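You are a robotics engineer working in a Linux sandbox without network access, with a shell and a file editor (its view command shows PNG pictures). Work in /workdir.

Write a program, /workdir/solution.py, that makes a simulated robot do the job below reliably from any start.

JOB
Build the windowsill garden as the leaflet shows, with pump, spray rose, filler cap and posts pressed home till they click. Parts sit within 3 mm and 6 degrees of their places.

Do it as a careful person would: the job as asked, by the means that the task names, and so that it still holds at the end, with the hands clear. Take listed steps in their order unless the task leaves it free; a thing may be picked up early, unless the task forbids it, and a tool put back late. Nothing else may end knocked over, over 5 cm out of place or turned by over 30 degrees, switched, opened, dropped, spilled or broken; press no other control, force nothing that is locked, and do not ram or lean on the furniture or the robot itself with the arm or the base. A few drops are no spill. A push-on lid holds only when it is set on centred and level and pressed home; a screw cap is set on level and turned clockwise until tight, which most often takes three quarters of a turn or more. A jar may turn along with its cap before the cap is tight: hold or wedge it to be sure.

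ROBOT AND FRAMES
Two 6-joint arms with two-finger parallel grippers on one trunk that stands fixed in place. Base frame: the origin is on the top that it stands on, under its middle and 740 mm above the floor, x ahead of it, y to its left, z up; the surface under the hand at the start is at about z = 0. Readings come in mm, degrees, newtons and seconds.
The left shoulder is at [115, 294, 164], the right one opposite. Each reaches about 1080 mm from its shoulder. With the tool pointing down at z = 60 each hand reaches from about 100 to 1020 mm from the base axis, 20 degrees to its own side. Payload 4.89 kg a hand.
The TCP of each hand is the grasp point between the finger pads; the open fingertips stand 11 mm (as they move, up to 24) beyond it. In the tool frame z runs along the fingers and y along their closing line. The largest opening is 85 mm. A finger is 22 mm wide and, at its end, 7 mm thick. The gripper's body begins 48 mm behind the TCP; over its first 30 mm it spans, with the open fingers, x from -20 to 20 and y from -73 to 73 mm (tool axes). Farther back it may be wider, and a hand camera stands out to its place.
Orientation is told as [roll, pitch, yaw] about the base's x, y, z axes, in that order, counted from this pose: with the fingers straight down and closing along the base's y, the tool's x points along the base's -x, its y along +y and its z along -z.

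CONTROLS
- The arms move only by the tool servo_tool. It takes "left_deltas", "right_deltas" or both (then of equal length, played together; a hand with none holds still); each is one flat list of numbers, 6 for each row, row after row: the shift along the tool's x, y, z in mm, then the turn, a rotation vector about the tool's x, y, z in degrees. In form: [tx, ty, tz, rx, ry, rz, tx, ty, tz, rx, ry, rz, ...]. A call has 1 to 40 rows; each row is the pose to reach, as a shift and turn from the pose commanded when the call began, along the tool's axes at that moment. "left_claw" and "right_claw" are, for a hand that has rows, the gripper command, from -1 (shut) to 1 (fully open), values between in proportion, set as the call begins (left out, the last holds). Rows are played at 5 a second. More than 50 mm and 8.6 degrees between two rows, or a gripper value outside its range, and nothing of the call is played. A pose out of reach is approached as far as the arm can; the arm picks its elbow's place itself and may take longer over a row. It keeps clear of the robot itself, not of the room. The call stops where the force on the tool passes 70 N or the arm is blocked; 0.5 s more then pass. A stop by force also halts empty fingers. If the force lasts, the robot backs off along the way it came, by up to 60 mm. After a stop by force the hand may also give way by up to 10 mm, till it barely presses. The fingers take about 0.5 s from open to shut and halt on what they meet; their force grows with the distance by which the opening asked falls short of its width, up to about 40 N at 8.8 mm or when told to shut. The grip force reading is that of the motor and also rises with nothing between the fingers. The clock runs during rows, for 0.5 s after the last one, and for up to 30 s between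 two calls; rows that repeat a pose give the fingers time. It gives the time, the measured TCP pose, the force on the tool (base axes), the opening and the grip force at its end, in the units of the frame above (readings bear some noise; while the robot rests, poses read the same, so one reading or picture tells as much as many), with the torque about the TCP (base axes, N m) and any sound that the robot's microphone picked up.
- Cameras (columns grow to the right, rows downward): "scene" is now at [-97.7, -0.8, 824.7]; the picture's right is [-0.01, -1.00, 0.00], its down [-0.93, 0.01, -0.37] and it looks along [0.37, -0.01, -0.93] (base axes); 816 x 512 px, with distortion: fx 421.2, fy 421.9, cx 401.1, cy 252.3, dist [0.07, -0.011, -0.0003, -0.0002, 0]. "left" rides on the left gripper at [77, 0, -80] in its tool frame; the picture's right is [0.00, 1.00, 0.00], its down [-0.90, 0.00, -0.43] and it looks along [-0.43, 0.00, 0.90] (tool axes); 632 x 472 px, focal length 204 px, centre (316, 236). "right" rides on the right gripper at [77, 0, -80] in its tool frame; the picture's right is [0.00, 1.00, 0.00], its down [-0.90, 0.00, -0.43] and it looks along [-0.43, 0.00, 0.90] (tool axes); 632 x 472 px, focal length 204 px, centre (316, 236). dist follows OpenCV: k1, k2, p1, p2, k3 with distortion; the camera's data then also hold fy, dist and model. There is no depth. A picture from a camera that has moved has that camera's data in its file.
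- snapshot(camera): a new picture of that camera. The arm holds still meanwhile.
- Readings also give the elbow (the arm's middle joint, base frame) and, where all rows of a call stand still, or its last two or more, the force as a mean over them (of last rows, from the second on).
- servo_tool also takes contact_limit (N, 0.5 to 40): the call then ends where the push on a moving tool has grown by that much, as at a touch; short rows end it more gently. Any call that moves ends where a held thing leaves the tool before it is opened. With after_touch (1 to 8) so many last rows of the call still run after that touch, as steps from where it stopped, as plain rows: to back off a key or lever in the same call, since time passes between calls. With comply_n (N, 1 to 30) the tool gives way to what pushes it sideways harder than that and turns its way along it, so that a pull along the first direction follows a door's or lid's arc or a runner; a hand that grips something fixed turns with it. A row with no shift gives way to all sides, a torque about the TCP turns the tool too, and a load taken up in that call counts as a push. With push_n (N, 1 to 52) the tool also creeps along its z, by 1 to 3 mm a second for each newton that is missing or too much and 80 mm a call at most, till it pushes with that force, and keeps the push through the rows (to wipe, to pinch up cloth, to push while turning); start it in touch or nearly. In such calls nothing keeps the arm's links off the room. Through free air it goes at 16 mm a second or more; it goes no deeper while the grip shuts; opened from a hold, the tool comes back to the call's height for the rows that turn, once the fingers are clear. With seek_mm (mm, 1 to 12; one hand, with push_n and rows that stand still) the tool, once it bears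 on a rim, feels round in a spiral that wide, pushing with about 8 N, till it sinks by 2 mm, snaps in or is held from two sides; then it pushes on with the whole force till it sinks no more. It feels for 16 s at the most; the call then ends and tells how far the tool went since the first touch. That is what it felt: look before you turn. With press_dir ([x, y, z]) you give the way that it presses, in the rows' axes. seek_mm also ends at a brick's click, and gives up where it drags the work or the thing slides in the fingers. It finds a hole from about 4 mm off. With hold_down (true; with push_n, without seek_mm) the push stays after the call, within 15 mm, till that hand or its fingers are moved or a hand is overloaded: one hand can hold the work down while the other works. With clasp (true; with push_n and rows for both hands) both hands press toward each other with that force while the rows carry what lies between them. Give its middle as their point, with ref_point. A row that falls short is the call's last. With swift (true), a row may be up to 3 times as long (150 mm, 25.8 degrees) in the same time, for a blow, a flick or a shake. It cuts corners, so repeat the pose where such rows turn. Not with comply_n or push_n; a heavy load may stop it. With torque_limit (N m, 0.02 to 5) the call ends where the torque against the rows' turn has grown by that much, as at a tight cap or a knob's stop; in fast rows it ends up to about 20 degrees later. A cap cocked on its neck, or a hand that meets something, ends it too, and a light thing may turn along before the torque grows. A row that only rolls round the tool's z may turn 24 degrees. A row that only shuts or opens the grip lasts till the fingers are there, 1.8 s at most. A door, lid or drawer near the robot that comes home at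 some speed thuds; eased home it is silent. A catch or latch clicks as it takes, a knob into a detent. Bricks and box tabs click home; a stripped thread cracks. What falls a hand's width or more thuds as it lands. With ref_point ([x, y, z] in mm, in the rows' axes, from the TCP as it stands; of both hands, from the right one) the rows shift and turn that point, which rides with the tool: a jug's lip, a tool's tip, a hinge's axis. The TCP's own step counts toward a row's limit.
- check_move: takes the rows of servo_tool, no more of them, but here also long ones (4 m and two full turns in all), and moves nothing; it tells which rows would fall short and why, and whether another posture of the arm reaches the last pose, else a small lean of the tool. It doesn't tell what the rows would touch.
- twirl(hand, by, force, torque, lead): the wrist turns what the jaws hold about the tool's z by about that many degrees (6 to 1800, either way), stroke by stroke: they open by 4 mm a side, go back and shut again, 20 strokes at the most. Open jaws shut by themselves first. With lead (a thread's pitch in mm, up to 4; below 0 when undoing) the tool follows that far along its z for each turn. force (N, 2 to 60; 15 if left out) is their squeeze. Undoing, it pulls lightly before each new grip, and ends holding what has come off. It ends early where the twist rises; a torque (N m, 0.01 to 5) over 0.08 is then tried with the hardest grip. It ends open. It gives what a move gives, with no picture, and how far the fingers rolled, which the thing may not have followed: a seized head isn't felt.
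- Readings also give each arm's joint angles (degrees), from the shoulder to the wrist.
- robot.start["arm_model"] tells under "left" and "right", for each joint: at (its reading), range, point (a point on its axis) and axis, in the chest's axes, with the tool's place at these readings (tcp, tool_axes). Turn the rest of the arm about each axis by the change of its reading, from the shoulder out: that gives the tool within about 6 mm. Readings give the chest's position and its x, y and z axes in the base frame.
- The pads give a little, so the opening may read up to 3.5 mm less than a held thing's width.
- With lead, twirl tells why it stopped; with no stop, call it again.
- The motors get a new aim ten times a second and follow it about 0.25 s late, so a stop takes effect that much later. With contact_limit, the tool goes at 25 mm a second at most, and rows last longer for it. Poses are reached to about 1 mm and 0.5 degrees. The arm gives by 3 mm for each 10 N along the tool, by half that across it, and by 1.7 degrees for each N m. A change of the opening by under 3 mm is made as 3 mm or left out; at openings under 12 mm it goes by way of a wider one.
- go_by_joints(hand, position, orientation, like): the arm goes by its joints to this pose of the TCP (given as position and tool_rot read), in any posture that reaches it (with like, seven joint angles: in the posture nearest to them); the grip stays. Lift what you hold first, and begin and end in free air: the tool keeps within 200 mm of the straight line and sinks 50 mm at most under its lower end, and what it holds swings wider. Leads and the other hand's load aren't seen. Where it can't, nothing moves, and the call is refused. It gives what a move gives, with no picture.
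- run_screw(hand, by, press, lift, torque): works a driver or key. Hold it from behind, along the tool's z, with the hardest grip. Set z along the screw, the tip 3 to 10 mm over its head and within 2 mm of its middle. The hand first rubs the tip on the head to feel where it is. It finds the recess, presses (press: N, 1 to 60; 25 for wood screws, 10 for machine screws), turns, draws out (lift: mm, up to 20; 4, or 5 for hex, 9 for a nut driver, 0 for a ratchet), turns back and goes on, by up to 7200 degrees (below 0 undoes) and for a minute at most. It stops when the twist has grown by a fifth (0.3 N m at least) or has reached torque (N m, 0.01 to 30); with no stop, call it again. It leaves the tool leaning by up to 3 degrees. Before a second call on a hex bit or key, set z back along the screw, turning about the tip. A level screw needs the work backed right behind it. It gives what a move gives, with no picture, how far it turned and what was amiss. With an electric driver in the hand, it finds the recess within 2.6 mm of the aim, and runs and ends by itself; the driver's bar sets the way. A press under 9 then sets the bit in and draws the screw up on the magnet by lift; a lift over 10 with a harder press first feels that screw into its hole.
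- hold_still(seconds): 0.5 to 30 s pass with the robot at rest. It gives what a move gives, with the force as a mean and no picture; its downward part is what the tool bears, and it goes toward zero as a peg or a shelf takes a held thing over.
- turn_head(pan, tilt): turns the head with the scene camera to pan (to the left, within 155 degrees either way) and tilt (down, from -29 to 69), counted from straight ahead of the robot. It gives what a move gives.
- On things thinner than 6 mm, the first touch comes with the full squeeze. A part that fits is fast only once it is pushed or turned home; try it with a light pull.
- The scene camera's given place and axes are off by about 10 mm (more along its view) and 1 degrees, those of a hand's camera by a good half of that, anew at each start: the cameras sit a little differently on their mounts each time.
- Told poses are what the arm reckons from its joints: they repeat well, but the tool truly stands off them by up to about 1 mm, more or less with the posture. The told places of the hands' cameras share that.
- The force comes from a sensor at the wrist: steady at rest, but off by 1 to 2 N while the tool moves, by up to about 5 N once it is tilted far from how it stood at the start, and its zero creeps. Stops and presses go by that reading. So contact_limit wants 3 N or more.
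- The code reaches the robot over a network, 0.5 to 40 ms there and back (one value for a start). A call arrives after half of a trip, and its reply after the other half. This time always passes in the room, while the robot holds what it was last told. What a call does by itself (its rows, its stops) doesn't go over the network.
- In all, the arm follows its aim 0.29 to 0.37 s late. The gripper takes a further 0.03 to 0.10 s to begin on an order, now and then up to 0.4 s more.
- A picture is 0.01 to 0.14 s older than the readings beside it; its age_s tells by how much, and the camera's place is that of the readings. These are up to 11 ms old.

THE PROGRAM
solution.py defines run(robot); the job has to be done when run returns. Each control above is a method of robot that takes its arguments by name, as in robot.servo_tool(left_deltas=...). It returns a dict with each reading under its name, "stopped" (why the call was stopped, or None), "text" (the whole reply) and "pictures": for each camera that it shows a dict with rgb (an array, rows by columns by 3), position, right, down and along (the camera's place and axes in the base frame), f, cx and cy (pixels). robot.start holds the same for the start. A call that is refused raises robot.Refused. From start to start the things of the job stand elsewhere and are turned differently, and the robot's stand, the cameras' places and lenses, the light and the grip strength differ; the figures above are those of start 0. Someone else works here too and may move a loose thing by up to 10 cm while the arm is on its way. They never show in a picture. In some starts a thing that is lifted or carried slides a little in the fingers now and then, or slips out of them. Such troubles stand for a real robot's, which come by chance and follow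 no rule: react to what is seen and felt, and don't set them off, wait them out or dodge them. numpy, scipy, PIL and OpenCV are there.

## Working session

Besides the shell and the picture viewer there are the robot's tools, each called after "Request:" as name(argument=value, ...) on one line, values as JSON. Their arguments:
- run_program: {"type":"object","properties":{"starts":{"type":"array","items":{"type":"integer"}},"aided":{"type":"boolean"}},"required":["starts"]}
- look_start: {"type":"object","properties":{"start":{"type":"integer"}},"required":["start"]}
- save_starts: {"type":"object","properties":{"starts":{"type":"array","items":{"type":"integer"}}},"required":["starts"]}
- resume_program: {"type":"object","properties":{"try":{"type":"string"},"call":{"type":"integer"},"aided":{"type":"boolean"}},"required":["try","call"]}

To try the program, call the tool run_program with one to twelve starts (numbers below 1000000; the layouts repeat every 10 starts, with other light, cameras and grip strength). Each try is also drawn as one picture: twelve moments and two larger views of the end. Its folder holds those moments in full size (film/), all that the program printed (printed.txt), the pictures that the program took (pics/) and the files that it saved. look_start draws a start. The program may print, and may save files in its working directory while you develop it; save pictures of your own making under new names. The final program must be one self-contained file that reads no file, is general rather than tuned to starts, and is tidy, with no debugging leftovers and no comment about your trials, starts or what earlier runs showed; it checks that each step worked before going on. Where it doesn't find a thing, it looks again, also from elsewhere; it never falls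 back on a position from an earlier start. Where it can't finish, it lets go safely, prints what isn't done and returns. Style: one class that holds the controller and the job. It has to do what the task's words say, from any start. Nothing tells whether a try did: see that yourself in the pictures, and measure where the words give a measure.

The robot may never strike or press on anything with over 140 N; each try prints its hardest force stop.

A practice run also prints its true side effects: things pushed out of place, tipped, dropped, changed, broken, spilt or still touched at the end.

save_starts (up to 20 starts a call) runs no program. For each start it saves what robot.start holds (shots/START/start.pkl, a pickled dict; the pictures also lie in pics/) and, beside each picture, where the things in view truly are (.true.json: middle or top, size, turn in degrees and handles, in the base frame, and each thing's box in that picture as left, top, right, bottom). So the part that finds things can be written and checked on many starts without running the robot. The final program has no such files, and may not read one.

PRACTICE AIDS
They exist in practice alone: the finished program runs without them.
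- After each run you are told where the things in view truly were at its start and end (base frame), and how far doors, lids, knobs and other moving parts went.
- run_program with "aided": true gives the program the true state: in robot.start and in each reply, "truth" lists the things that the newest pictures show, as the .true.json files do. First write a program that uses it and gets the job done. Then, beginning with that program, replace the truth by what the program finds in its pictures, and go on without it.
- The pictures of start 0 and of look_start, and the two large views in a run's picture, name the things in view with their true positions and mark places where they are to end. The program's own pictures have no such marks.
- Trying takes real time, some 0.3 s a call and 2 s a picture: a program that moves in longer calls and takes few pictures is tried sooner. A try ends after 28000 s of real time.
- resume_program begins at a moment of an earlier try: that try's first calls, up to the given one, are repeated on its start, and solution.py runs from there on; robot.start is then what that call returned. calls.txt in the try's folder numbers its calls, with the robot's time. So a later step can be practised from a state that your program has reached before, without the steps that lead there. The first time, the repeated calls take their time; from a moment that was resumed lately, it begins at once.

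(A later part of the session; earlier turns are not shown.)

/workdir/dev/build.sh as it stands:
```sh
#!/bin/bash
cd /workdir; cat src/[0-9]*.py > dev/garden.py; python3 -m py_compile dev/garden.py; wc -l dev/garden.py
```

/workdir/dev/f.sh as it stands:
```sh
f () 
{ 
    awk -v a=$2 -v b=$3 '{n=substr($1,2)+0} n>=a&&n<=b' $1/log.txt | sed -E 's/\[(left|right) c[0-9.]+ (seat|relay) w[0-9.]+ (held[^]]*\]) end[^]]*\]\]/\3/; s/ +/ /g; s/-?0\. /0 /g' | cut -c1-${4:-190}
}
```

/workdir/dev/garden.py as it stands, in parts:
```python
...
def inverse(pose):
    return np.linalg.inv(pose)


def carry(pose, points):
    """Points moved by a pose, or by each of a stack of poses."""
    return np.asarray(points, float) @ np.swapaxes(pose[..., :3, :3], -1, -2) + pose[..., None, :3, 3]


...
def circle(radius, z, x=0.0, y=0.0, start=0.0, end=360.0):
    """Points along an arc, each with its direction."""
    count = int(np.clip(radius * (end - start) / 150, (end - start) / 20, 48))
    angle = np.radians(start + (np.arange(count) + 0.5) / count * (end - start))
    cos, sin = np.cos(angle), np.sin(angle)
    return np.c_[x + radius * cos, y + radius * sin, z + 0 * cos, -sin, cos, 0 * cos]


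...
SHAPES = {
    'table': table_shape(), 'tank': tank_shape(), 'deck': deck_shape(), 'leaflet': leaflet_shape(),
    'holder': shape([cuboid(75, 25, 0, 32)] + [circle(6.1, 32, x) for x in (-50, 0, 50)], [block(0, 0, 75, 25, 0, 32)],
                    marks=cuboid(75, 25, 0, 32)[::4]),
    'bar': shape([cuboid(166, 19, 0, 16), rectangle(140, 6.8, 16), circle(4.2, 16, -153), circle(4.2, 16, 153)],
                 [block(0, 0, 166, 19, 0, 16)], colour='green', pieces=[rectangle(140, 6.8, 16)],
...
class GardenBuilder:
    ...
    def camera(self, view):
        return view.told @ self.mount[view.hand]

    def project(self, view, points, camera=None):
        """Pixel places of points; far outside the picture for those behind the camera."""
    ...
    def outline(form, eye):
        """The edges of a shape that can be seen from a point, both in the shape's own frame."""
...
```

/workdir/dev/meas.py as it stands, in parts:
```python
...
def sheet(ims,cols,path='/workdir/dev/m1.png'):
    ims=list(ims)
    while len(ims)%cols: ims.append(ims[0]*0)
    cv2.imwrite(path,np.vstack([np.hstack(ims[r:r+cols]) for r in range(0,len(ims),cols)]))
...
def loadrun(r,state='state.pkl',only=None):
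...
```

Request:
run_program(starts=[21,24,26,28], aided=true)

```text
start 21: the program ran to its end; ended at 1381 s after 875 calls; force stops 0; side effects: sill lamp is still touched; picture: runs/017_start21/film.png
truly, at the start (base frame, mm): planting deck middle [471.0, -466.0, 16.0], turned 96.0 degrees; slotted basket middle [772.0, 80.0, 23.0], turned -33.0 degrees; cress pod middle [1015.0, 17.0, 32.0], turned -67.0 degrees; growing dome middle [405.0, 54.0, 22.0], turned 66.0 degrees; slotted basket middle [851.0, -140.0, 23.0], turned 179.0 degrees; cress pod middle [1082.0, -123.0, 32.0], turned 118.0 degrees; growing dome middle [550.0, -2.0, 22.0], turned -162.0 degrees; slotted basket middle [754.0, -70.0, 23.0], turned -52.0 degrees; cress pod middle [865.0, -224.0, 32.0], turned -68.0 degrees; growing dome middle [289.0, -388.0, 22.0], turned -118.0 degrees; slotted basket middle [928.0, -65.0, 23.0], turned 126.0 degrees; cress pod middle [1010.0, -111.0, 32.0], turned 18.0 degrees; growing dome middle [263.0, -72.0, 22.0], turned -9.0 degrees; dipstick middle [154.0, -44.0, 35.0], turned -80.0 degrees; lamp bar middle [133.0, -241.0, 8.0], turned -5.0 degrees; small pump middle [787.0, -225.0, 16.0], turned -38.0 degrees
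truly, at the end (base frame, mm): planting deck middle [563.0, -152.0, 77.0], turned 162.0 degrees; slotted basket middle [645.0, -214.0, 62.0], turned -51.0 degrees; cress pod middle [479.0, -91.0, 74.0], turned -99.0 degrees; growing dome middle [644.0, -214.0, 95.0], turned 62.0 degrees; slotted basket middle [480.0, -91.0, 62.0], turned 116.0 degrees; cress pod middle [461.0, -154.0, 74.0], turned 49.0 degrees; growing dome middle [665.0, -151.0, 95.0], turned -180.0 degrees; slotted basket middle [666.0, -151.0, 62.0], turned -70.0 degrees; cress pod middle [666.0, -152.0, 74.0], turned -71.0 degrees; growing dome middle [462.0, -154.0, 95.0], turned -136.0 degrees; slotted basket middle [461.0, -153.0, 62.0], turned 112.0 degrees; cress pod middle [645.0, -214.0, 74.0], turned 14.0 degrees; growing dome middle [479.0, -91.0, 95.0], turned -10.0 degrees; dipstick middle [576.0, -111.0, 53.0], turned -83.0 degrees; lamp bar middle [369.0, 400.0, 506.0], turned 180.0 degrees; filler cap middle [550.0, -194.0, 83.0], turned 14.0 degrees
survey True sim 173s real 284s cpu 86s mem 428MB calls 73 pics 22 []
FAILED step 19 ('bar', 'tank', (0, 0, 172))
sim 1381s real 1906s cpu 152s mem 428MB calls 875 pics 184

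start 24: the program ran to its end; ended at 3529 s after 1730 calls; force stops 0; side effects: none; picture: runs/017_start24/film.png
truly, at the start (base frame, mm): planting deck middle [406.0, -96.0, 16.0], turned -121.0 degrees; slotted basket middle [271.0, 243.0, 23.0], turned 84.0 degrees; cress pod middle [424.0, 397.0, 32.0], turned 178.0 degrees; growing dome middle [211.0, -190.0, 22.0], turned -147.0 degrees; slotted basket middle [445.0, 606.0, 23.0], turned -77.0 degrees; cress pod middle [559.0, 432.0, 32.0], turned 21.0 degrees; growing dome middle [-46.0, -319.0, 22.0], turned 163.0 degrees; slotted basket middle [379.0, 341.0, 23.0], turned 37.0 degrees; cress pod middle [234.0, 328.0, 32.0], turned 95.0 degrees; growing dome middle [160.0, 210.0, 22.0], turned 126.0 degrees; slotted basket middle [660.0, 501.0, 23.0], turned -52.0 degrees; cress pod middle [345.0, 465.0, 32.0], turned -3.0 degrees; growing dome middle [105.0, 111.0, 22.0], turned -61.0 degrees; dipstick middle [16.0, 94.0, 35.0], turned -147.0 degrees; lamp bar middle [93.0, -299.0, 8.0], turned 140.0 degrees; small pump middle [626.0, 356.0, 16.0], turned 96.0 degrees
truly, at the end (base frame, mm): planting deck middle [307.0, 91.0, 77.0], turned -132.0 degrees; slotted basket middle [266.0, -5.0, 62.0], turned 87.0 degrees; cress pod middle [398.0, 141.0, 74.0], turned 136.0 degrees; growing dome middle [398.0, 142.0, 95.0], turned 112.0 degrees; slotted basket middle [347.0, 186.0, 62.0], turned -134.0 degrees; cress pod middle [348.0, 186.0, 74.0], turned -5.0 degrees; growing dome middle [-45.0, -322.0, 22.0], turned -33.0 degrees; slotted basket middle [218.0, 40.0, 62.0], turned 26.0 degrees; cress pod middle [265.0, -4.0, 74.0], turned 54.0 degrees; growing dome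 middle [218.0, 41.0, 95.0], turned 99.0 degrees; slotted basket middle [397.0, 142.0, 62.0], turned -79.0 degrees; cress pod middle [218.0, 40.0, 74.0], turned -75.0 degrees; growing dome middle [347.0, 187.0, 95.0], turned 2.0 degrees; dipstick middle [273.0, 120.0, 53.0], turned -100.0 degrees; lamp bar middle [93.0, -299.0, 8.0], turned 140.0 degrees; filler cap middle [340.0, 62.0, 83.0], turned 36.0 degrees
survey True sim 250s real 370s cpu 93s mem 466MB calls 90 pics 26 []
FAILED step 16 ('dome', 'basket', (98, 33, 73.0))
sim 3529s real 4613s cpu 1409s mem 466MB calls 1730 pics 165

start 26: the program ran to its end; ended at 1360 s after 850 calls; force stops 0; side effects: none; picture: runs/017_start26/film.png
truly, at the start (base frame, mm): planting deck middle [364.0, -97.0, 16.0], turned -133.0 degrees; slotted basket middle [221.0, 259.0, 23.0], turned 8.0 degrees; cress pod middle [654.0, 361.0, 32.0], turned 14.0 degrees; growing dome middle [156.0, -158.0, 22.0], turned 60.0 degrees; slotted basket middle [292.0, 406.0, 23.0], turned -45.0 degrees; cress pod middle [494.0, 378.0, 32.0], turned 106.0 degrees; growing dome middle [-75.0, -62.0, 22.0], turned -40.0 degrees; slotted basket middle [430.0, 331.0, 23.0], turned 131.0 degrees; cress pod middle [517.0, 463.0, 32.0], turned -74.0 degrees; growing dome middle [-38.0, 94.0, 22.0], turned -19.0 degrees; slotted basket middle [575.0, 294.0, 23.0], turned -140.0 degrees; cress pod middle [479.0, 263.0, 32.0], turned -17.0 degrees; growing dome middle [98.0, -253.0, 22.0], turned 75.0 degrees; dipstick middle [118.0, 177.0, 35.0], turned -47.0 degrees; lamp bar middle [-176.0, -189.0, 8.0], turned -80.0 degrees; spray rose middle [561.0, 511.0, 13.0], turned 160.0 degrees
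truly, at the end (base frame, mm): planting deck middle [251.0, 92.0, 77.0], turned 38.0 degrees; slotted basket middle [307.0, 179.0, 62.0], turned -13.0 degrees; cress pod middle [154.0, 56.0, 74.0], turned -37.0 degrees; growing dome middle [195.0, 4.0, 95.0], turned 98.0 degrees; slotted basket middle [349.0, 128.0, 62.0], turned -66.0 degrees; cress pod middle [308.0, 180.0, 74.0], turned 70.0 degrees; growing dome middle [307.0, 179.0, 95.0], turned -31.0 degrees; slotted basket middle [153.0, 56.0, 62.0], turned 125.0 degrees; cress pod middle [349.0, 127.0, 74.0], turned -125.0 degrees; growing dome middle [154.0, 57.0, 95.0], turned 7.0 degrees; slotted basket middle [194.0, 5.0, 62.0], turned 168.0 degrees; cress pod middle [194.0, 6.0, 74.0], turned -8.0 degrees; growing dome middle [349.0, 127.0, 95.0], turned -127.0 degrees; dipstick middle [278.0, 58.0, 53.0], turned 7.0 degrees; lamp bar middle [251.0, 92.0, 180.0], turned -141.0 degrees; filler cap middle [223.0, 126.0, 83.0], turned 22.0 degrees
survey True sim 210s real 322s cpu 79s mem 448MB calls 83 pics 24 []
sim 1360s real 1916s cpu 118s mem 448MB calls 850 pics 178

start 28: the program ran to its end; ended at 2053 s after 1211 calls; force stops 0; side effects: none; picture: runs/017_start28/film.png
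truly, at the start (base frame, mm): planting deck middle [335.0, -359.0, 16.0], turned 44.0 degrees; slotted basket middle [482.0, 30.0, 23.0], turned 104.0 degrees; cress pod middle [836.0, 87.0, 32.0], turned 58.0 degrees; growing dome middle [233.0, 164.0, 22.0], turned -88.0 degrees; slotted basket middle [711.0, 162.0, 23.0], turned -177.0 degrees; cress pod middle [749.0, -78.0, 32.0], turned 175.0 degrees; slotted basket middle [401.0, 151.0, 23.0], turned -120.0 degrees; cress pod middle [728.0, -4.0, 32.0], turned -31.0 degrees; growing dome middle [-201.0, -29.0, 22.0], turned 133.0 degrees; slotted basket middle [782.0, 214.0, 23.0], turned -1.0 degrees; cress pod middle [576.0, 43.0, 32.0], turned -171.0 degrees; growing dome middle [76.0, 76.0, 22.0], turned -95.0 degrees; dipstick middle [348.0, 65.0, 35.0], turned 2.0 degrees; lamp bar middle [-93.0, -121.0, 8.0], turned -84.0 degrees; small pump middle [685.0, -92.0, 16.0], turned -27.0 degrees; spray rose middle [668.0, 53.0, 13.0], turned -151.0 degrees
truly, at the end (base frame, mm): planting deck middle [320.0, -99.0, 77.0], turned -174.0 degrees; slotted basket middle [225.0, -142.0, 62.0], turned 117.0 degrees; cress pod middle [225.0, -143.0, 74.0], turned 4.0 degrees; growing dome middle [414.0, -57.0, 95.0], turned -97.0 degrees; slotted basket middle [219.0, -76.0, 62.0], turned 141.0 degrees; cress pod middle [220.0, -75.0, 74.0], turned -150.0 degrees; growing dome middle [225.0, -143.0, 95.0], turned 61.0 degrees; slotted basket middle [421.0, -123.0, 62.0], turned -141.0 degrees; cress pod middle [421.0, -123.0, 74.0], turned -99.0 degrees; growing dome middle [220.0, -75.0, 95.0], turned 81.0 degrees; slotted basket middle [414.0, -57.0, 62.0], turned -71.0 degrees; cress pod middle [415.0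, -57.0, 74.0], turned -166.0 degrees; growing dome middle [422.0, -123.0, 95.0], turned -60.0 degrees; dipstick middle [315.0, -56.0, 53.0], turned -22.0 degrees; lamp bar middle [310.0, -96.0, 124.0], turned 161.0 degrees; filler cap middle [324.0, -143.0, 83.0], turned -18.0 degrees
survey True sim 234s real 355s cpu 94s mem 484MB calls 91 pics 26 []
sim 2053s real 2852s cpu 272s mem 484MB calls 1211 pics 242
```

```bash
cd /workdir && ls runs | tail -5 && python3 dev/brief.py 017_start21 017_start24 017_start26 017_start28 | cut -c1-420
```

```text
016_start0
017_start21
017_start24
017_start26
017_start28
== 017_start21
survey find_workplace=T find_large(holder)=<.......... find_large(bar)=<.... hunt(rose)
[73 t173] 0 pump: take(R 29.0r) lose(pump) recover.... hunt(pump) seek take(R 22.6r) -2.5 take(R 2.9s) 1.49 SNAP press28=T(19) | 0,0 z6
[162 t352] 1 rose: take(R 2.9s) 1.63 SNAP press28=T(8)
[193 t390] 2 deck: take(R 2.9s) -0.1 ver.89 | -0,-0 z61
[225 t437] 3 cap: take(R 4.3s) 5.76 -0.3 SNAP press28=T(19)
[264 t488] 4 dipstick: take(R 5.3s) -0.9 ver.85 | -0,-43 z18
[296 t532] 5 basket: take(R 4.6s) 0.21 ver.84 | -98,-33 z39
[328 t575] 6 basket: take(R 4.9s) -0.4 ver.84 | -98,33 z39
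[360 t618] 7 basket: take(R 5.1s) -0.8 ver.87 | 99,-32 z39
[392 t662] 8 basket: take(R 14.0r) 0.55 take(R 4.9s) 0.77 ver.88 | 98,32 z39
[448 t744] 9 pod: take(R 4.6s) -0.1 ver.92 | -99,-32 z42
[480 t789] 10 pod: take(R 16.4r) 0.56 take(R 4.6s) -0.4 ver.92 | -97,32 z42
[536 t875] 11 pod: take(L 18.7r) -0.3 take(L 4.3s) 0.59 ver.91 | 99,-33 z42
[593 t965] 12 pod: take(R 20.2r) 0.46 take(R 4.9s) -0.0 ver.88 | 98,32 z42
[650 t1056] 13 dome: take(R 2.4s) 0.78 ver.75 | -98,-33 z73
[682 t1096] 14 dome: take(R 2.5s) 0.06 ver.65 | -97,34 z73
[714 t1138] 15 dome: take(L 2.9s) 2.39 ver.8 | 98,-32 z73
[747 t1183] 16 dome: take(L 3.6s) 0.19 ver.83 | 97,32 z73
[779 t1224] 17 post: take(R 2.8s) 0.76 SNAP press28=T(24)
[815 t1278] 18 post: take(R 2.3s) -0.8 SNAP press28=T(28)
[850 t1325] 19 bar: take(L 9.0s) <slid [ 0.9  0.4 -9.3] 11.8> insert=False carry_to=False put_back
== 017_start24
survey find_workplace=T find_large(holder)=<.......... find_large(bar)=<........ hunt(rose)
[90 t250] 0 pump: take(L 29.2r) 0.22 take(L 20.5r) 0.80 take(L 3.5s) 1.28 SNAP press28=T(12) | -0,0 z6
[171 t390] 1 rose: take(L 13.4r) -0.1 take(L 3.2s) 9.68 7.52 SNAP press28=T(13) | 0,-1 z34
[237 t486] 2 deck: take(L 3.1s) 2.39 2.49 4.59 -0.1 ver.85 | -0,-0 z61
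[287 t555] 3 cap: take(L 4.1s) -0.4 SNAP press28=T(14) | -0,43 z74
[319 t603] 4 dipstick: take(L 6.8s) -0.6 ver.83 | 1,-45 z18
[351 t648] 5 basket: take(L 5.1s) 0.09 ver.63 | -98,-34 z39
[383 t695] 6 basket: take(L 5.3s) -0.3 ver.58 | -99,33 z39
[415 t742] 7 basket: take(R 5.4s) 1.64 ver.81 | 97,-33 z39
[448 t793] 8 basket: take(L 6.5s) -0.4 ver.63 | 99,34 z39
[481 t842] 9 pod: take(L 4.2s) 1.95 ver.91 | -98,-33 z42
[513 t888] 10 pod: take(L 4.4s) 0.02 ver.9 | -98,34 z42
[545 t932] 11 pod: take(L 5.7s) -0.5 ver.92 | 97,-32 z42
[577 t979] 12 pod: take(R 7.9s) 2.58 ver.92 | 99,32 z42
[610 t1035] 13 dome: take(L 3.9s) 1.11 ver.78 | -99,-34 z73
[643 t1083] 14 dome: take(R 4.6s) 1.50 ver.76 | -99,33 z73
[676 t1132] 15 dome: take(R 6.1s) 0.64 ver.74 | 96,-33 z73
[709 t1184] 16 dome: take(L 12.2s)=False take(L 13.1s) carry_to=False 0.52 put_back !reach !reach !reach !reach... seek_garden take(L 13.6s)=False take(L 15.4s)=False take(L 14.4s)=False take(L 17.8s)=False take(L 18.9s)=False take(L 14.5s)=False take(L 22.0s)=False take(L 14.2s) carry_to=False 0.32 put_back !reach !reach !reach !reach !reach !reach !reach !reach !reach !reach !reach !reach !reach !reach !reach !reac
== 017_start26
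survey find_workplace=T find_large(holder)=<.......... find_large(bar)=<...... hunt(rose)
[83 t210] 0 pump: take(L 42.5r) -0.5 take(L 32.1r) 2.03 take(L 9.5s) 4.93 4.89 4.55 4.95 4.66 4.95 4.59 2.99 0.45 SNAP press28=T(16) | -0,-0 z6
[212 t432] 1 rose: take(L 3.2s) 1.27 SNAP press28=T(9)
[243 t475] 2 deck: take(L 3.1s) 0.04 ver.83 | 0,-0 z61
[275 t521] 3 cap: take(L 4.4s) 5.94 -0.4 SNAP press28=T(15)
[313 t573] 4 dipstick: take(L 6.1s) -0.2 ver.8 | 0,-44 z18
[345 t618] 5 basket: take(L 4.9s) -0.2 ver.64 | -99,-34 z39
[377 t663] 6 basket: take(L 5.6s) -0.7 ver.69 | -99,33 z39
[409 t710] 7 basket: take(R 5.8s) 0.46 ver.86 | 99,-33 z39
[442 t761] 8 basket: take(R 8.0s) 1.24 ver.74 | 99,34 z39
[475 t806] 9 pod: take(R 4.6s) 1.17 ver.9 | -98,-32 z42
[508 t852] 10 pod: take(L 4.9s) 0.81 ver.91 | -98,32 z42
[541 t902] 11 pod: take(L 4.6s) 0.50 ver.91 | 99,-34 z42
[573 t947] 12 pod: take(L 4.7s) -0.9 ver.91 | 100,33 z42
[605 t989] 13 dome: take(R 4.3s) 1.68 ver.71 | -98,-35 z73
[638 t1035] 14 dome: take(L 7.6s) 0.01 ver.73 | -98,33 z73
[671 t1086] 15 dome: take(R 8.7s) 1.28 ver.74 | 98,-33 z73
[704 t1136] 16 dome: take(R 12.6s) -0.3 ver.76 | 99,34 z73
[738 t1192] 17 post: take(R 3.0s) 0.12 SNAP press28=T(24)
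[772 t1239] 18 post: take(R 2.5s) 0.30 SNAP press28=T(11)
[804 t1284] 19 bar: take(R 7.7s) 9.24 12.8 -0.2 ver.91 | 0,0 z172
== 017_start28
survey find_workplace=T find_large(holder)=<............ find_large(bar)=<...... hunt(rose)
[91 t234] 0 pump: take(L 29.1r) <slid [ 0.5  0.  -3.2] 0.1> 0.14 take(L 19.7r) 0.42 take(L 3.1s) <slid [ 0.2 -0.3 -5.1] 0.2> 5.69 1.16 press28=F(30) 1.25 SNAP press52=T(32) | -1,-0 z6
[195 t425] 1 rose: take(L 2.8s) 1.55 SNAP press28=T(7)
[226 t467] 2 deck: take(L 3.0s) -0.6 ver.84 | 0,0 z61
[258 t513] 3 cap: take(L 3.7s) -0.4 SNAP press28=T(16)
[291 t556] 4 dipstick: take(L 4.9s) 0.16 ver.78 | -1,-43 z18
[323 t599] 5 basket: take(L 4.8s) -0.4 ver.57 | -98,-33 z39
[355 t644] 6 basket: take(L 4.6s) carry_to=RAISED lose(basket) recover take(L 4.8s) <slid [-0.  -0.1 -3.2] 0.0> 1.31 ver.59 | -99,34 z39
[404 t714] 7 basket: lose(basket) take(L 5.1s)=False............ hunt(basket) seek take(L 20.3r) 2.45 take(R 7.0s)=RAISED lose(basket) recover take(R 8.4s) -0.5 ver.88 | 98,-33 z39
[531 t1072] 8 basket: take(R 5.1s) 0.93 ver.87 | 99,33 z39
[563 t1115] 9 pod: take(R 4.0s) 1.19 ver.91 | -99,-32 z42
[595 t1158] 10 pod: take(R 4.4s) 0.13 ver.9 | -98,34 z42
[627 t1202] 11 pod: take(R 4.5s) 1.23 ver.84 | 97,-34 z42
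[659 t1246] 12 pod: take(L 6.3s) -0.2 ver.89 | 98,33 z42
[692 t1297] 13 dome: take(L 3.0s) 0.74 ver.74 | -99,-33 z73
[724 t1341] 14 dome: take(L 4.2s) 0.82 ver.75 | -99,34 z73
[756 t1387] 15 dome: take(R 11.0s) <slid [ 0.2  0.4 -6.8] 0.0> 0.59 ver.67 | 97,-34 z73
[790 t1446] 16 dome: !reach !reach take(R 18.6r)=False !reach !reach take(R 20.4r)=False take(R 21.1r) 0.47 take(R 3.8s) -1.6 ver.61 | 98,34 z73
[864 t1560] 17 post: take(R 2.6s) 1.17 SNAP press28=T(22)
[898 t1609] 18 post: take(R 3.5s) 22.3 22.7 <slid [ -0.1   0.3 -13.1] 0.0> 9.82 press28=F(1) 4.49 SNAP press52=T(26)
[961 t1691] 19 bar: take(R 9.5s) 14.9 15.0 13.9 12.9 12.2 11.7 <slid [ 0.2 -0.2 -1.4] 2.0> 15.1 14.6 13.9 13.1 <slid [ 0.1  0.5 -0.3] 1.0> 14.0 12.9 12.3 <slid [ 0.2 -0.1 -1.3] 1.5> 15.7 13.9 11.6 insert=False <slid [ 0.2 -0.  -4.7] 2.3> -0.3 put_back... seek_garden take(R 10.8s) 14.0 12.3 11.7 <slid [ 0.  -0.1  0.5] 1.3> 12.8 12.8 <slid [ 0.  -0.2 -0.3] 1.2> 13.6 11.5 <slid [0.1 0.2 0. ] 1.4> 14.9 9.76 <slid [ 0.1 -
```

```bash
cd /workdir
cd runs; . ../dev/f.sh; f 017_start21 850 880 200; python3 ../dev/brief.py 017_start28 | tail -1 | cut -c400-1500
```

```text
[850 t1325] insert <post [ 363.9 -165.2 24.7]> held[ -1. 0.5 -138.5 0 0 0 ] <tank [ 515.3 -182.7 0.7]> -> True
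[850 t1325] install post tank (153 0 24.00) -> True
[850 t1325] STEP 19 bar tank (0, 0, 172)
[853 t1336] play l 32 None {} err [-1.1 0.8 1.01] F [0.18 0 0.17] gap 62.7 0.0 
[854 t1338] play l 3 52.0 {} err [-1. 0.8 1.01] F [0.12 0.01 0.37] gap 51.9 0.1 
[856 t1339] fit bar (v179) moved [-0.83 -0.5 0 ] [0 0 0.15] sup 0.92
[856 t1339] confirm <bar [ 131.9 -240.6 0 ]> (v179) -> True
[858 t1344] play l 18 None {'contact_limit': 4} err [-0.48 -0.08 0.31] F [-0.08 -0.2 0.49] gap 51.9 0.0 
[860 t1345] fit bar (v179 v180) moved [-0.08 -0.05 0 ] [0 0 0.] sup 0.89
[860 t1345] confirm <bar [ 131.8 -240.7 0 ]> (v179 v180) -> True
[862 t1348] play l 3 28 {} err [ 0.7 -0.54 0.41] F [-0.3 -0.1 0.31] gap 38.1 35.6 
[864 t1349] fit bar (v181) moved [ 0.27 -0.29 0 ] [ 0 0 -0.18] sup 0.8
[864 t1349] note_grip <bar [ 132.4 -241. 0.3]> held[ 35.3 -0.3 -25.9 0 0 -0.2] v181 -> None
[866 t1352] play l 7 None {} err [ 0.5 0.76 -1.39] F [ 0.36 1.51 -6.16] gap 38.1 35.3 
[866 t1352] take <bar [ 132.4 -241. 0.3]> held[ 35.3 -0.3 -25.9 0 0 -0.2] -> True
[867 t1362] play l 38 None {} err [ 1.11 -0.82 -1.94] F [ 0.16 -0.19 -2.16] gap 38.1 35.0 
[867 t1362] carry_to <bar [ 132.4 -241. 0.3]> held[ 35.3 -0.3 -25.9 0 0 -0.2] -> True
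[869 t1363] check_grip v182 [0.28 0.9 ]
[869 t1363] NOTE slid [ 0.9 0.4 -9.3] 11.8
[869 t1363] register v182 -> True
[869 t1363] fit (v182) moved [0 0 0.] [ 0 0 -0.] sup 0.0
[869 t1363] line_up <bar [ 513.9 -183.1 191.9]> held[ 32.9 0 -34.9 0 11.8 -0.2] <tank [ 515.3 -182.7 0.7]> [ 0 0 172. 0 0 180.] -> [ 476.22 -178.47 200.15 9.22 167.97 -0.95]
[870 t1365] play l 5 None {'contact_limit': 5} err [-0.32 -0.23 0.35] F [-0.39 -0.2 -0.36] gap 38.1 34.9 
[872 t1366] check_grip v183 [0.83 0.83]
[872 t1366] fit deck (v183) moved [-0.3 0.06 0.3 ] [0 0 1.] sup 0.22
[872 t1366] register v183 -> False
[872 t1366] line_up <bar [ 515. -182.9 213.9]> held[ 32.9 0 -34.9 0 11.8 -0.2] <tank [ 515.3 -182.7 0.7]> [ 0 0 172. 0 0 180.] -> None
[872 t1366] insert <bar [ 515. -182.9 213.9]> held[ 32.9 0 -34.9 0 11.8 -0.2] <tank [ 515.3 -182.7 0.7]> -> False
[873 t1368] carry_to <bar [ 515. -182.9 213.9]> held[ 32.9 0 -34.9 0 11.8 -0.2] -> False
[873 t1368] put_back <bar [ 515. -182.9 213.9]> held[ 32.9 0 -34.9 0 11.8 -0.2] -> None
[873 t1368] install bar tank (0 0 172) -> False
[874 t1378] play l 20 None {} err [-0.9 -1.11 1.48] F [ 0.81 -0.16 0.44] gap 38.1 35.4 
[875 t1381] play r 11 None {} err [ 0.5 -1.69 -0.82] F [-0.8 -0.3 -0.63] gap 22.5 0.0 
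.9 9.76 <slid [ 0.1 -0.1  0.3] 2.1> 9.40 7.00 <slid [0.1 0.  0.5] 1.3> 9.57 3.89 0.05 ver.18 | 9,-1 z116
```

View /workdir/runs/017_start28/film.png

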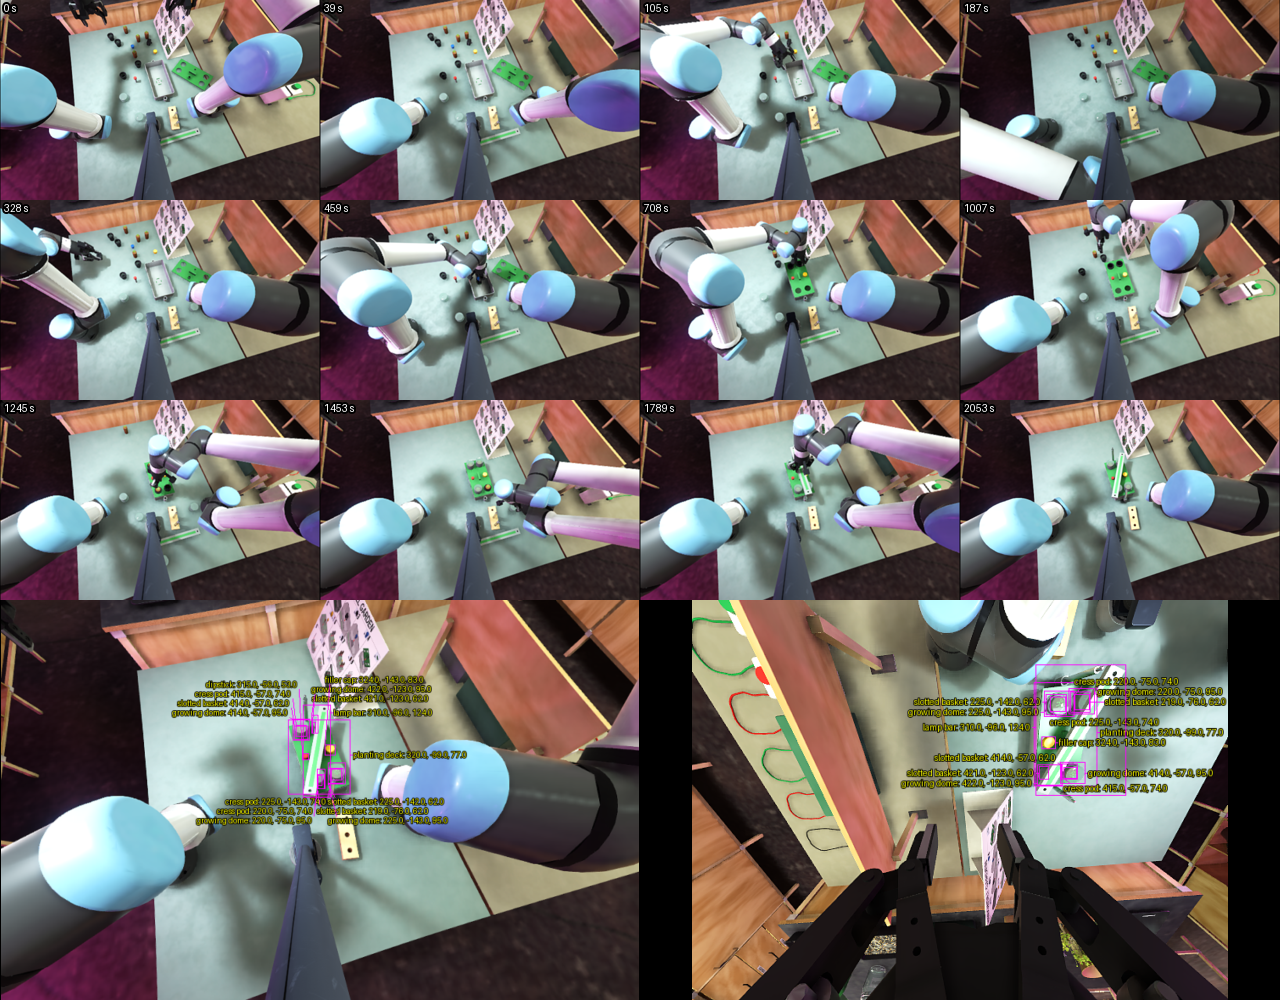

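```bash
cd /workdir/runs; . ../dev/f.sh; f 017_start28 898 1000 190 | grep -v "confirm\|play . 3 " | cut -c1-175 | head -70
```

```text
[898 t1609] insert <post [472.3 -83.8 23.6]> held[ 0.2 0.1 -138.5 0 0 0 ] <tank [320 -98.9 -0.4]> -> True
[898 t1609] install post tank (-153 0 24.00) -> True
[898 t1609] STEP 18 post tank (153, 0, 24.0)
[899 t1613] play r 15 None {} err [-0.73 -1.73 -1.28] F [-0.06 -0.58 0.16] gap 22.5 0.1 
[902 t1615] fit post (v188) moved [-0.94 1.83 0 ] [0 0 0.] sup 0.86
[904 t1621] play r 19 None {'contact_limit': 4} err [0.31 0.44 0.02] F [-0.48 -0.68 0.73] gap 27.3 0.0 
[906 t1622] fit post (v188 v189) moved [0.14 0.01 0 ] [0 0 0.] sup 0.77
[910 t1626] fit post (v190) moved [-0.4 0.13 0 ] [0 0 0.] sup 0.66
[910 t1626] note_grip <post [ -18.9 -141.8 6.2]> held[ -0.4 0.1 -138.5 0 0 0 ] v190 -> None
[912 t1629] take <post [ -18.9 -141.8 6.2]> held[ -0.4 0.1 -138.5 0 0 0 ] -> True
[913 t1632] carry_to <post [ -18.9 -141.8 6.2]> held[ -0.4 0.1 -138.5 0 0 0 ] -> True
[915 t1632] check_grip v191 [0.73 0.73]
[915 t1632] fit deck (v191) moved [0.12 0.06 0.34] [0 0 0.27] sup 0.86
[915 t1632] register v191 -> True
[915 t1632] fit (v191) moved [-1.24 -0.55 0 ] [0 0 0.] sup 0.84
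[915 t1632] line_up <post [ 168.6 -113.9 89.3]> held[ -0.4 0.1 -138.5 0 0 0 ] <tank [320.2 -98.8 -0.1]> [ 153. 0 24. 0 0 -135.] -> [ 167.08 -114.75 162.38 77.29 -162.56 0 ]
[916 t1634] play r 4 None {'contact_limit': 5} err [-0.38 0.75 -0.28] F [ 0.27 -0.23 0.32] gap 14.1 48.2 
[918 t1635] check_grip v192 [0.7 0.7]
[918 t1635] fit deck (v192) moved [ 0.1 -0.14 -0.44] [0 0 0.06] sup 0.88
[918 t1635] register v192 -> True
[918 t1635] fit (v192) moved [-1.22 -0.28 0 ] [ 0 0 -0.] sup 0.8
[918 t1635] line_up <post [ 165.9 -114.7 74.5]> held[ -0.4 0.1 -138.5 0 0 0 ] <tank [320.3 -98.9 -0.6]> [ 153. 0 24. 0 0 -135.] -> [ 167.22 -114.77 161.93 77.37 -162.52 0 ]
[919 t1637] play r 5 None {'contact_limit': 5} err [ 0.18 -0.33 0.27] F [-0.41 1.12 -0.66] gap 14.1 47.4 
[921 t1638] check_grip v193 [0.66 0.66]
[921 t1638] fit deck (v193) moved [ 0.23 -0.21 0.09] [0 0 0.03] sup 0.9
[921 t1638] register v193 -> True
[921 t1638] fit (v193) moved [1.03 1.14 0 ] [ 0 0 -0.] sup 0.68
[921 t1638] line_up <post [ 166.6 -114.7 56.7]> held[ -0.4 0.1 -138.5 0 0 0 ] <tank [320.5 -99.2 -0.5]> [ 153. 0 24. 0 0 -135.] -> [ 169.7 -113.63 162.02 77.41 -162.51 0 ]
[923 t1642] play r 22 None {'contact_limit': 4} err [-0.4 0.23 28.78] F [ 0.47 -1.01 -0.21] gap 14.1 48.1 : the force on the tool changed by as much as 
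[924 t1643] lower right [ 169.7 -113.63 162.02 77.41 -162.51 0 ] 26.00 -> 22.38
[927 t1645] check_grip v194 [0.55 0.55]
[927 t1645] fit deck (v194) moved [ 0.13 -0.07 -0.3 ] [ 0 0 -0.03] sup 0.88
[927 t1645] register v194 -> True
[927 t1645] fit (v194) moved [1.23 0.89 0 ] [0 0 0.] sup 0.69
[927 t1645] line_up <post [ 169.9 -113.2 55.8]> held[ -0.4 0.1 -138.5 0 0 0 ] <tank [320.6 -99.2 -0.8]> [ 153. 0 24. 0 0 -135.] -> [ 170.02 -113.85 161.72 77.36 -162.53 0 ]
[929 t1649] play r 22 None {'contact_limit': 4} err [-0.82 -0.3 28.48] F [-0.01 0.32 -0.15] gap 14.1 48.0 : the force on the tool changed by as much as 
[930 t1650] lower right [ 170.72 -113. 161.72 77.36 -162.53 0 ] 26.00 -> 22.78
[933 t1652] check_grip v195 [0.52 0.65]
[933 t1652] NOTE slid [ -0.1 0.3 -13.1] 0.0
[933 t1652] fit deck (v195) moved [-0.33 0.06 -0.45] [ 0 0 -0.05] sup 0.9
[933 t1652] register v195 -> True
[933 t1652] fit (v195) moved [1.21 0.85 0 ] [0 0 0.] sup 0.66
[933 t1652] line_up <post [ 170.5 -114.1 42.7]> held[ -0.5 0.5 -151.6 0 0 0 ] <tank [320.3 -99.2 -1.2]> [ 153. 0 24. 0 0 -135.] -> [ 169.97 -113.83 174.38 -77.3 162.55 0 ]
[935 t1655] play r 13 None {'contact_limit': 4} err [-0.88 0.79 16.12] F [0.29 1.07 0.69] gap 14.1 48.6 : the force on the tool changed by as much as 
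[936 t1656] lower right [ 169.28 -114.69 174.38 -77.3 162.55 0 ] 26.00 -> 9.82
[943 t1665] press right 28 171.88 -> False
[951 t1674] fit deck (v196) moved [-0.29 0.15 0.79] [ 0 0 -0.02] sup 0.76
[951 t1674] register v196 -> True
[953 t1680] play r 29 None {'contact_limit': 4} err [0.6 0.42 8.59] F [-0.38 -0.67 1.44] gap 0.0 36.8 ): the force on the tool changed by as much as 
[954 t1682] lower right [ 169. -113.72 208.81 77.17 -162.62 0 ] 5 -> 4.49
[959 t1688] press right 52 203.81 -> True
[961 t1691] press_home right <post [ 169. -113.7 23.6]> -> True
[961 t1691] insert <post [ 169. -113.7 23.6]> held[ -0.5 0.5 -151.6 0 0 0 ] <tank [320 -99. -0.4]> -> True
[961 t1691] install post tank (153 0 24.00) -> True
[961 t1691] STEP 19 bar tank (0, 0, 172)
[962 t1695] play r 14 None {} err [-1.31 -1.21 1.71] F [-0.08 0.23 0.64] gap 0.0 36.1 
[965 t1698] fit bar (v197) moved [ 0.81 0.82 0 ] [ 0 0 -0.01] sup 0.76
[967 t1703] play r 19 None {'contact_limit': 4} err [ 0.38 0.07 -0.09] F [ 0.43 -0.01 0.59] gap 52.5 0.1 
[969 t1704] fit bar (v197 v198) moved [-0.06 0 0 ] [0 0 0.01] sup 0.74
[973 t1708] fit bar (v199) moved [0.01 0 0 ] [0 0 -0.03] sup 0.71
[973 t1708] note_grip <bar [-95.4 -95.1 -0.2]> held[ 35. 0 -25.9 0 0 180 ] v199 -> None
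[975 t1711] take <bar [-95.4 -95.1 -0.2]> held[ 35. 0 -25.9 0 0 180 ] -> True
[977 t1723] play r 49 None {} err [-0.38 -2.31 -0.76] F [ 0.56 0.86 -1.74] gap 38.1 44.7 
[977 t1723] carry_to <bar [-95.4 -95.1 -0.2]> held[ 35. 0 -25.9 0 0 180 ] -> True
[979 t1724] check_grip v200 [0.87 0.87]
[979 t1724] fit deck (v200) moved [-0.38 0.01 0.07] [ 0 0 -0.24] sup 0.85
[979 t1724] register v200 -> True
[979 t1724] fit (v200) moved [0 0 0.] [ 0 0 -0.] sup 0.0
[979 t1724] line_up <bar [ 319.5 -101.3 195.7]> held[ 35. 0 -25.9 0 0 180 ] <tank [319.6 -99. -0.4]> [ 0 0 172. 0 0 -0.] -> [ 284.78 -102.43 197.54 -8.85 179.78 0 ]
[980 t1726] play r 5 None {'contact_limit': 5} err [ 0.62 0.33 -0.44] F [-0.1 0.17 -1.08] gap 38.1 44.8 
```

```bash
cd /workdir/dev && export OMP_NUM_THREADS=1 && cat > t24.py <<'EOF'
from meas import *
# usage: run calls...  -> whole pictures (rotated) with believed outlines of given kinds
run=sys.argv[1]; kinds=sys.argv[2].split(','); calls=list(map(int,sys.argv[3:]))
g,V=loadrun(run,only=lambda v:False); want=[min(V,key=lambda v:abs(v.call-c)).index for c in calls]
g,V=loadrun(run,only=lambda v:v.index in want); ims=[]
for k in want:
    v=V[k]; im=((v.rgb[:,:,::-1]/255.)**0.8*255).astype(np.uint8).copy()
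    for kind,p in v.things:
        if kind in kinds:
            for a in g.project(v,carry(p,g.outline(SHAPES[kind],carry(inverse(p),[g.camera(v)[:3,3]])[0])[:,:3])): cv2.circle(im,tuple(np.clip(a*8,-1e5,1e5).astype(int)),5,(0,0,255),-1,cv2.LINE_AA,3)
    cv2.putText(im,str(v.call),(5,20),0,0.7,(0,255,255),2); ims.append(im)
sheet(ims,2)
EOF
python3 t24.py 017_start28 post 960 978 985 990
```

```text
(no output)
```

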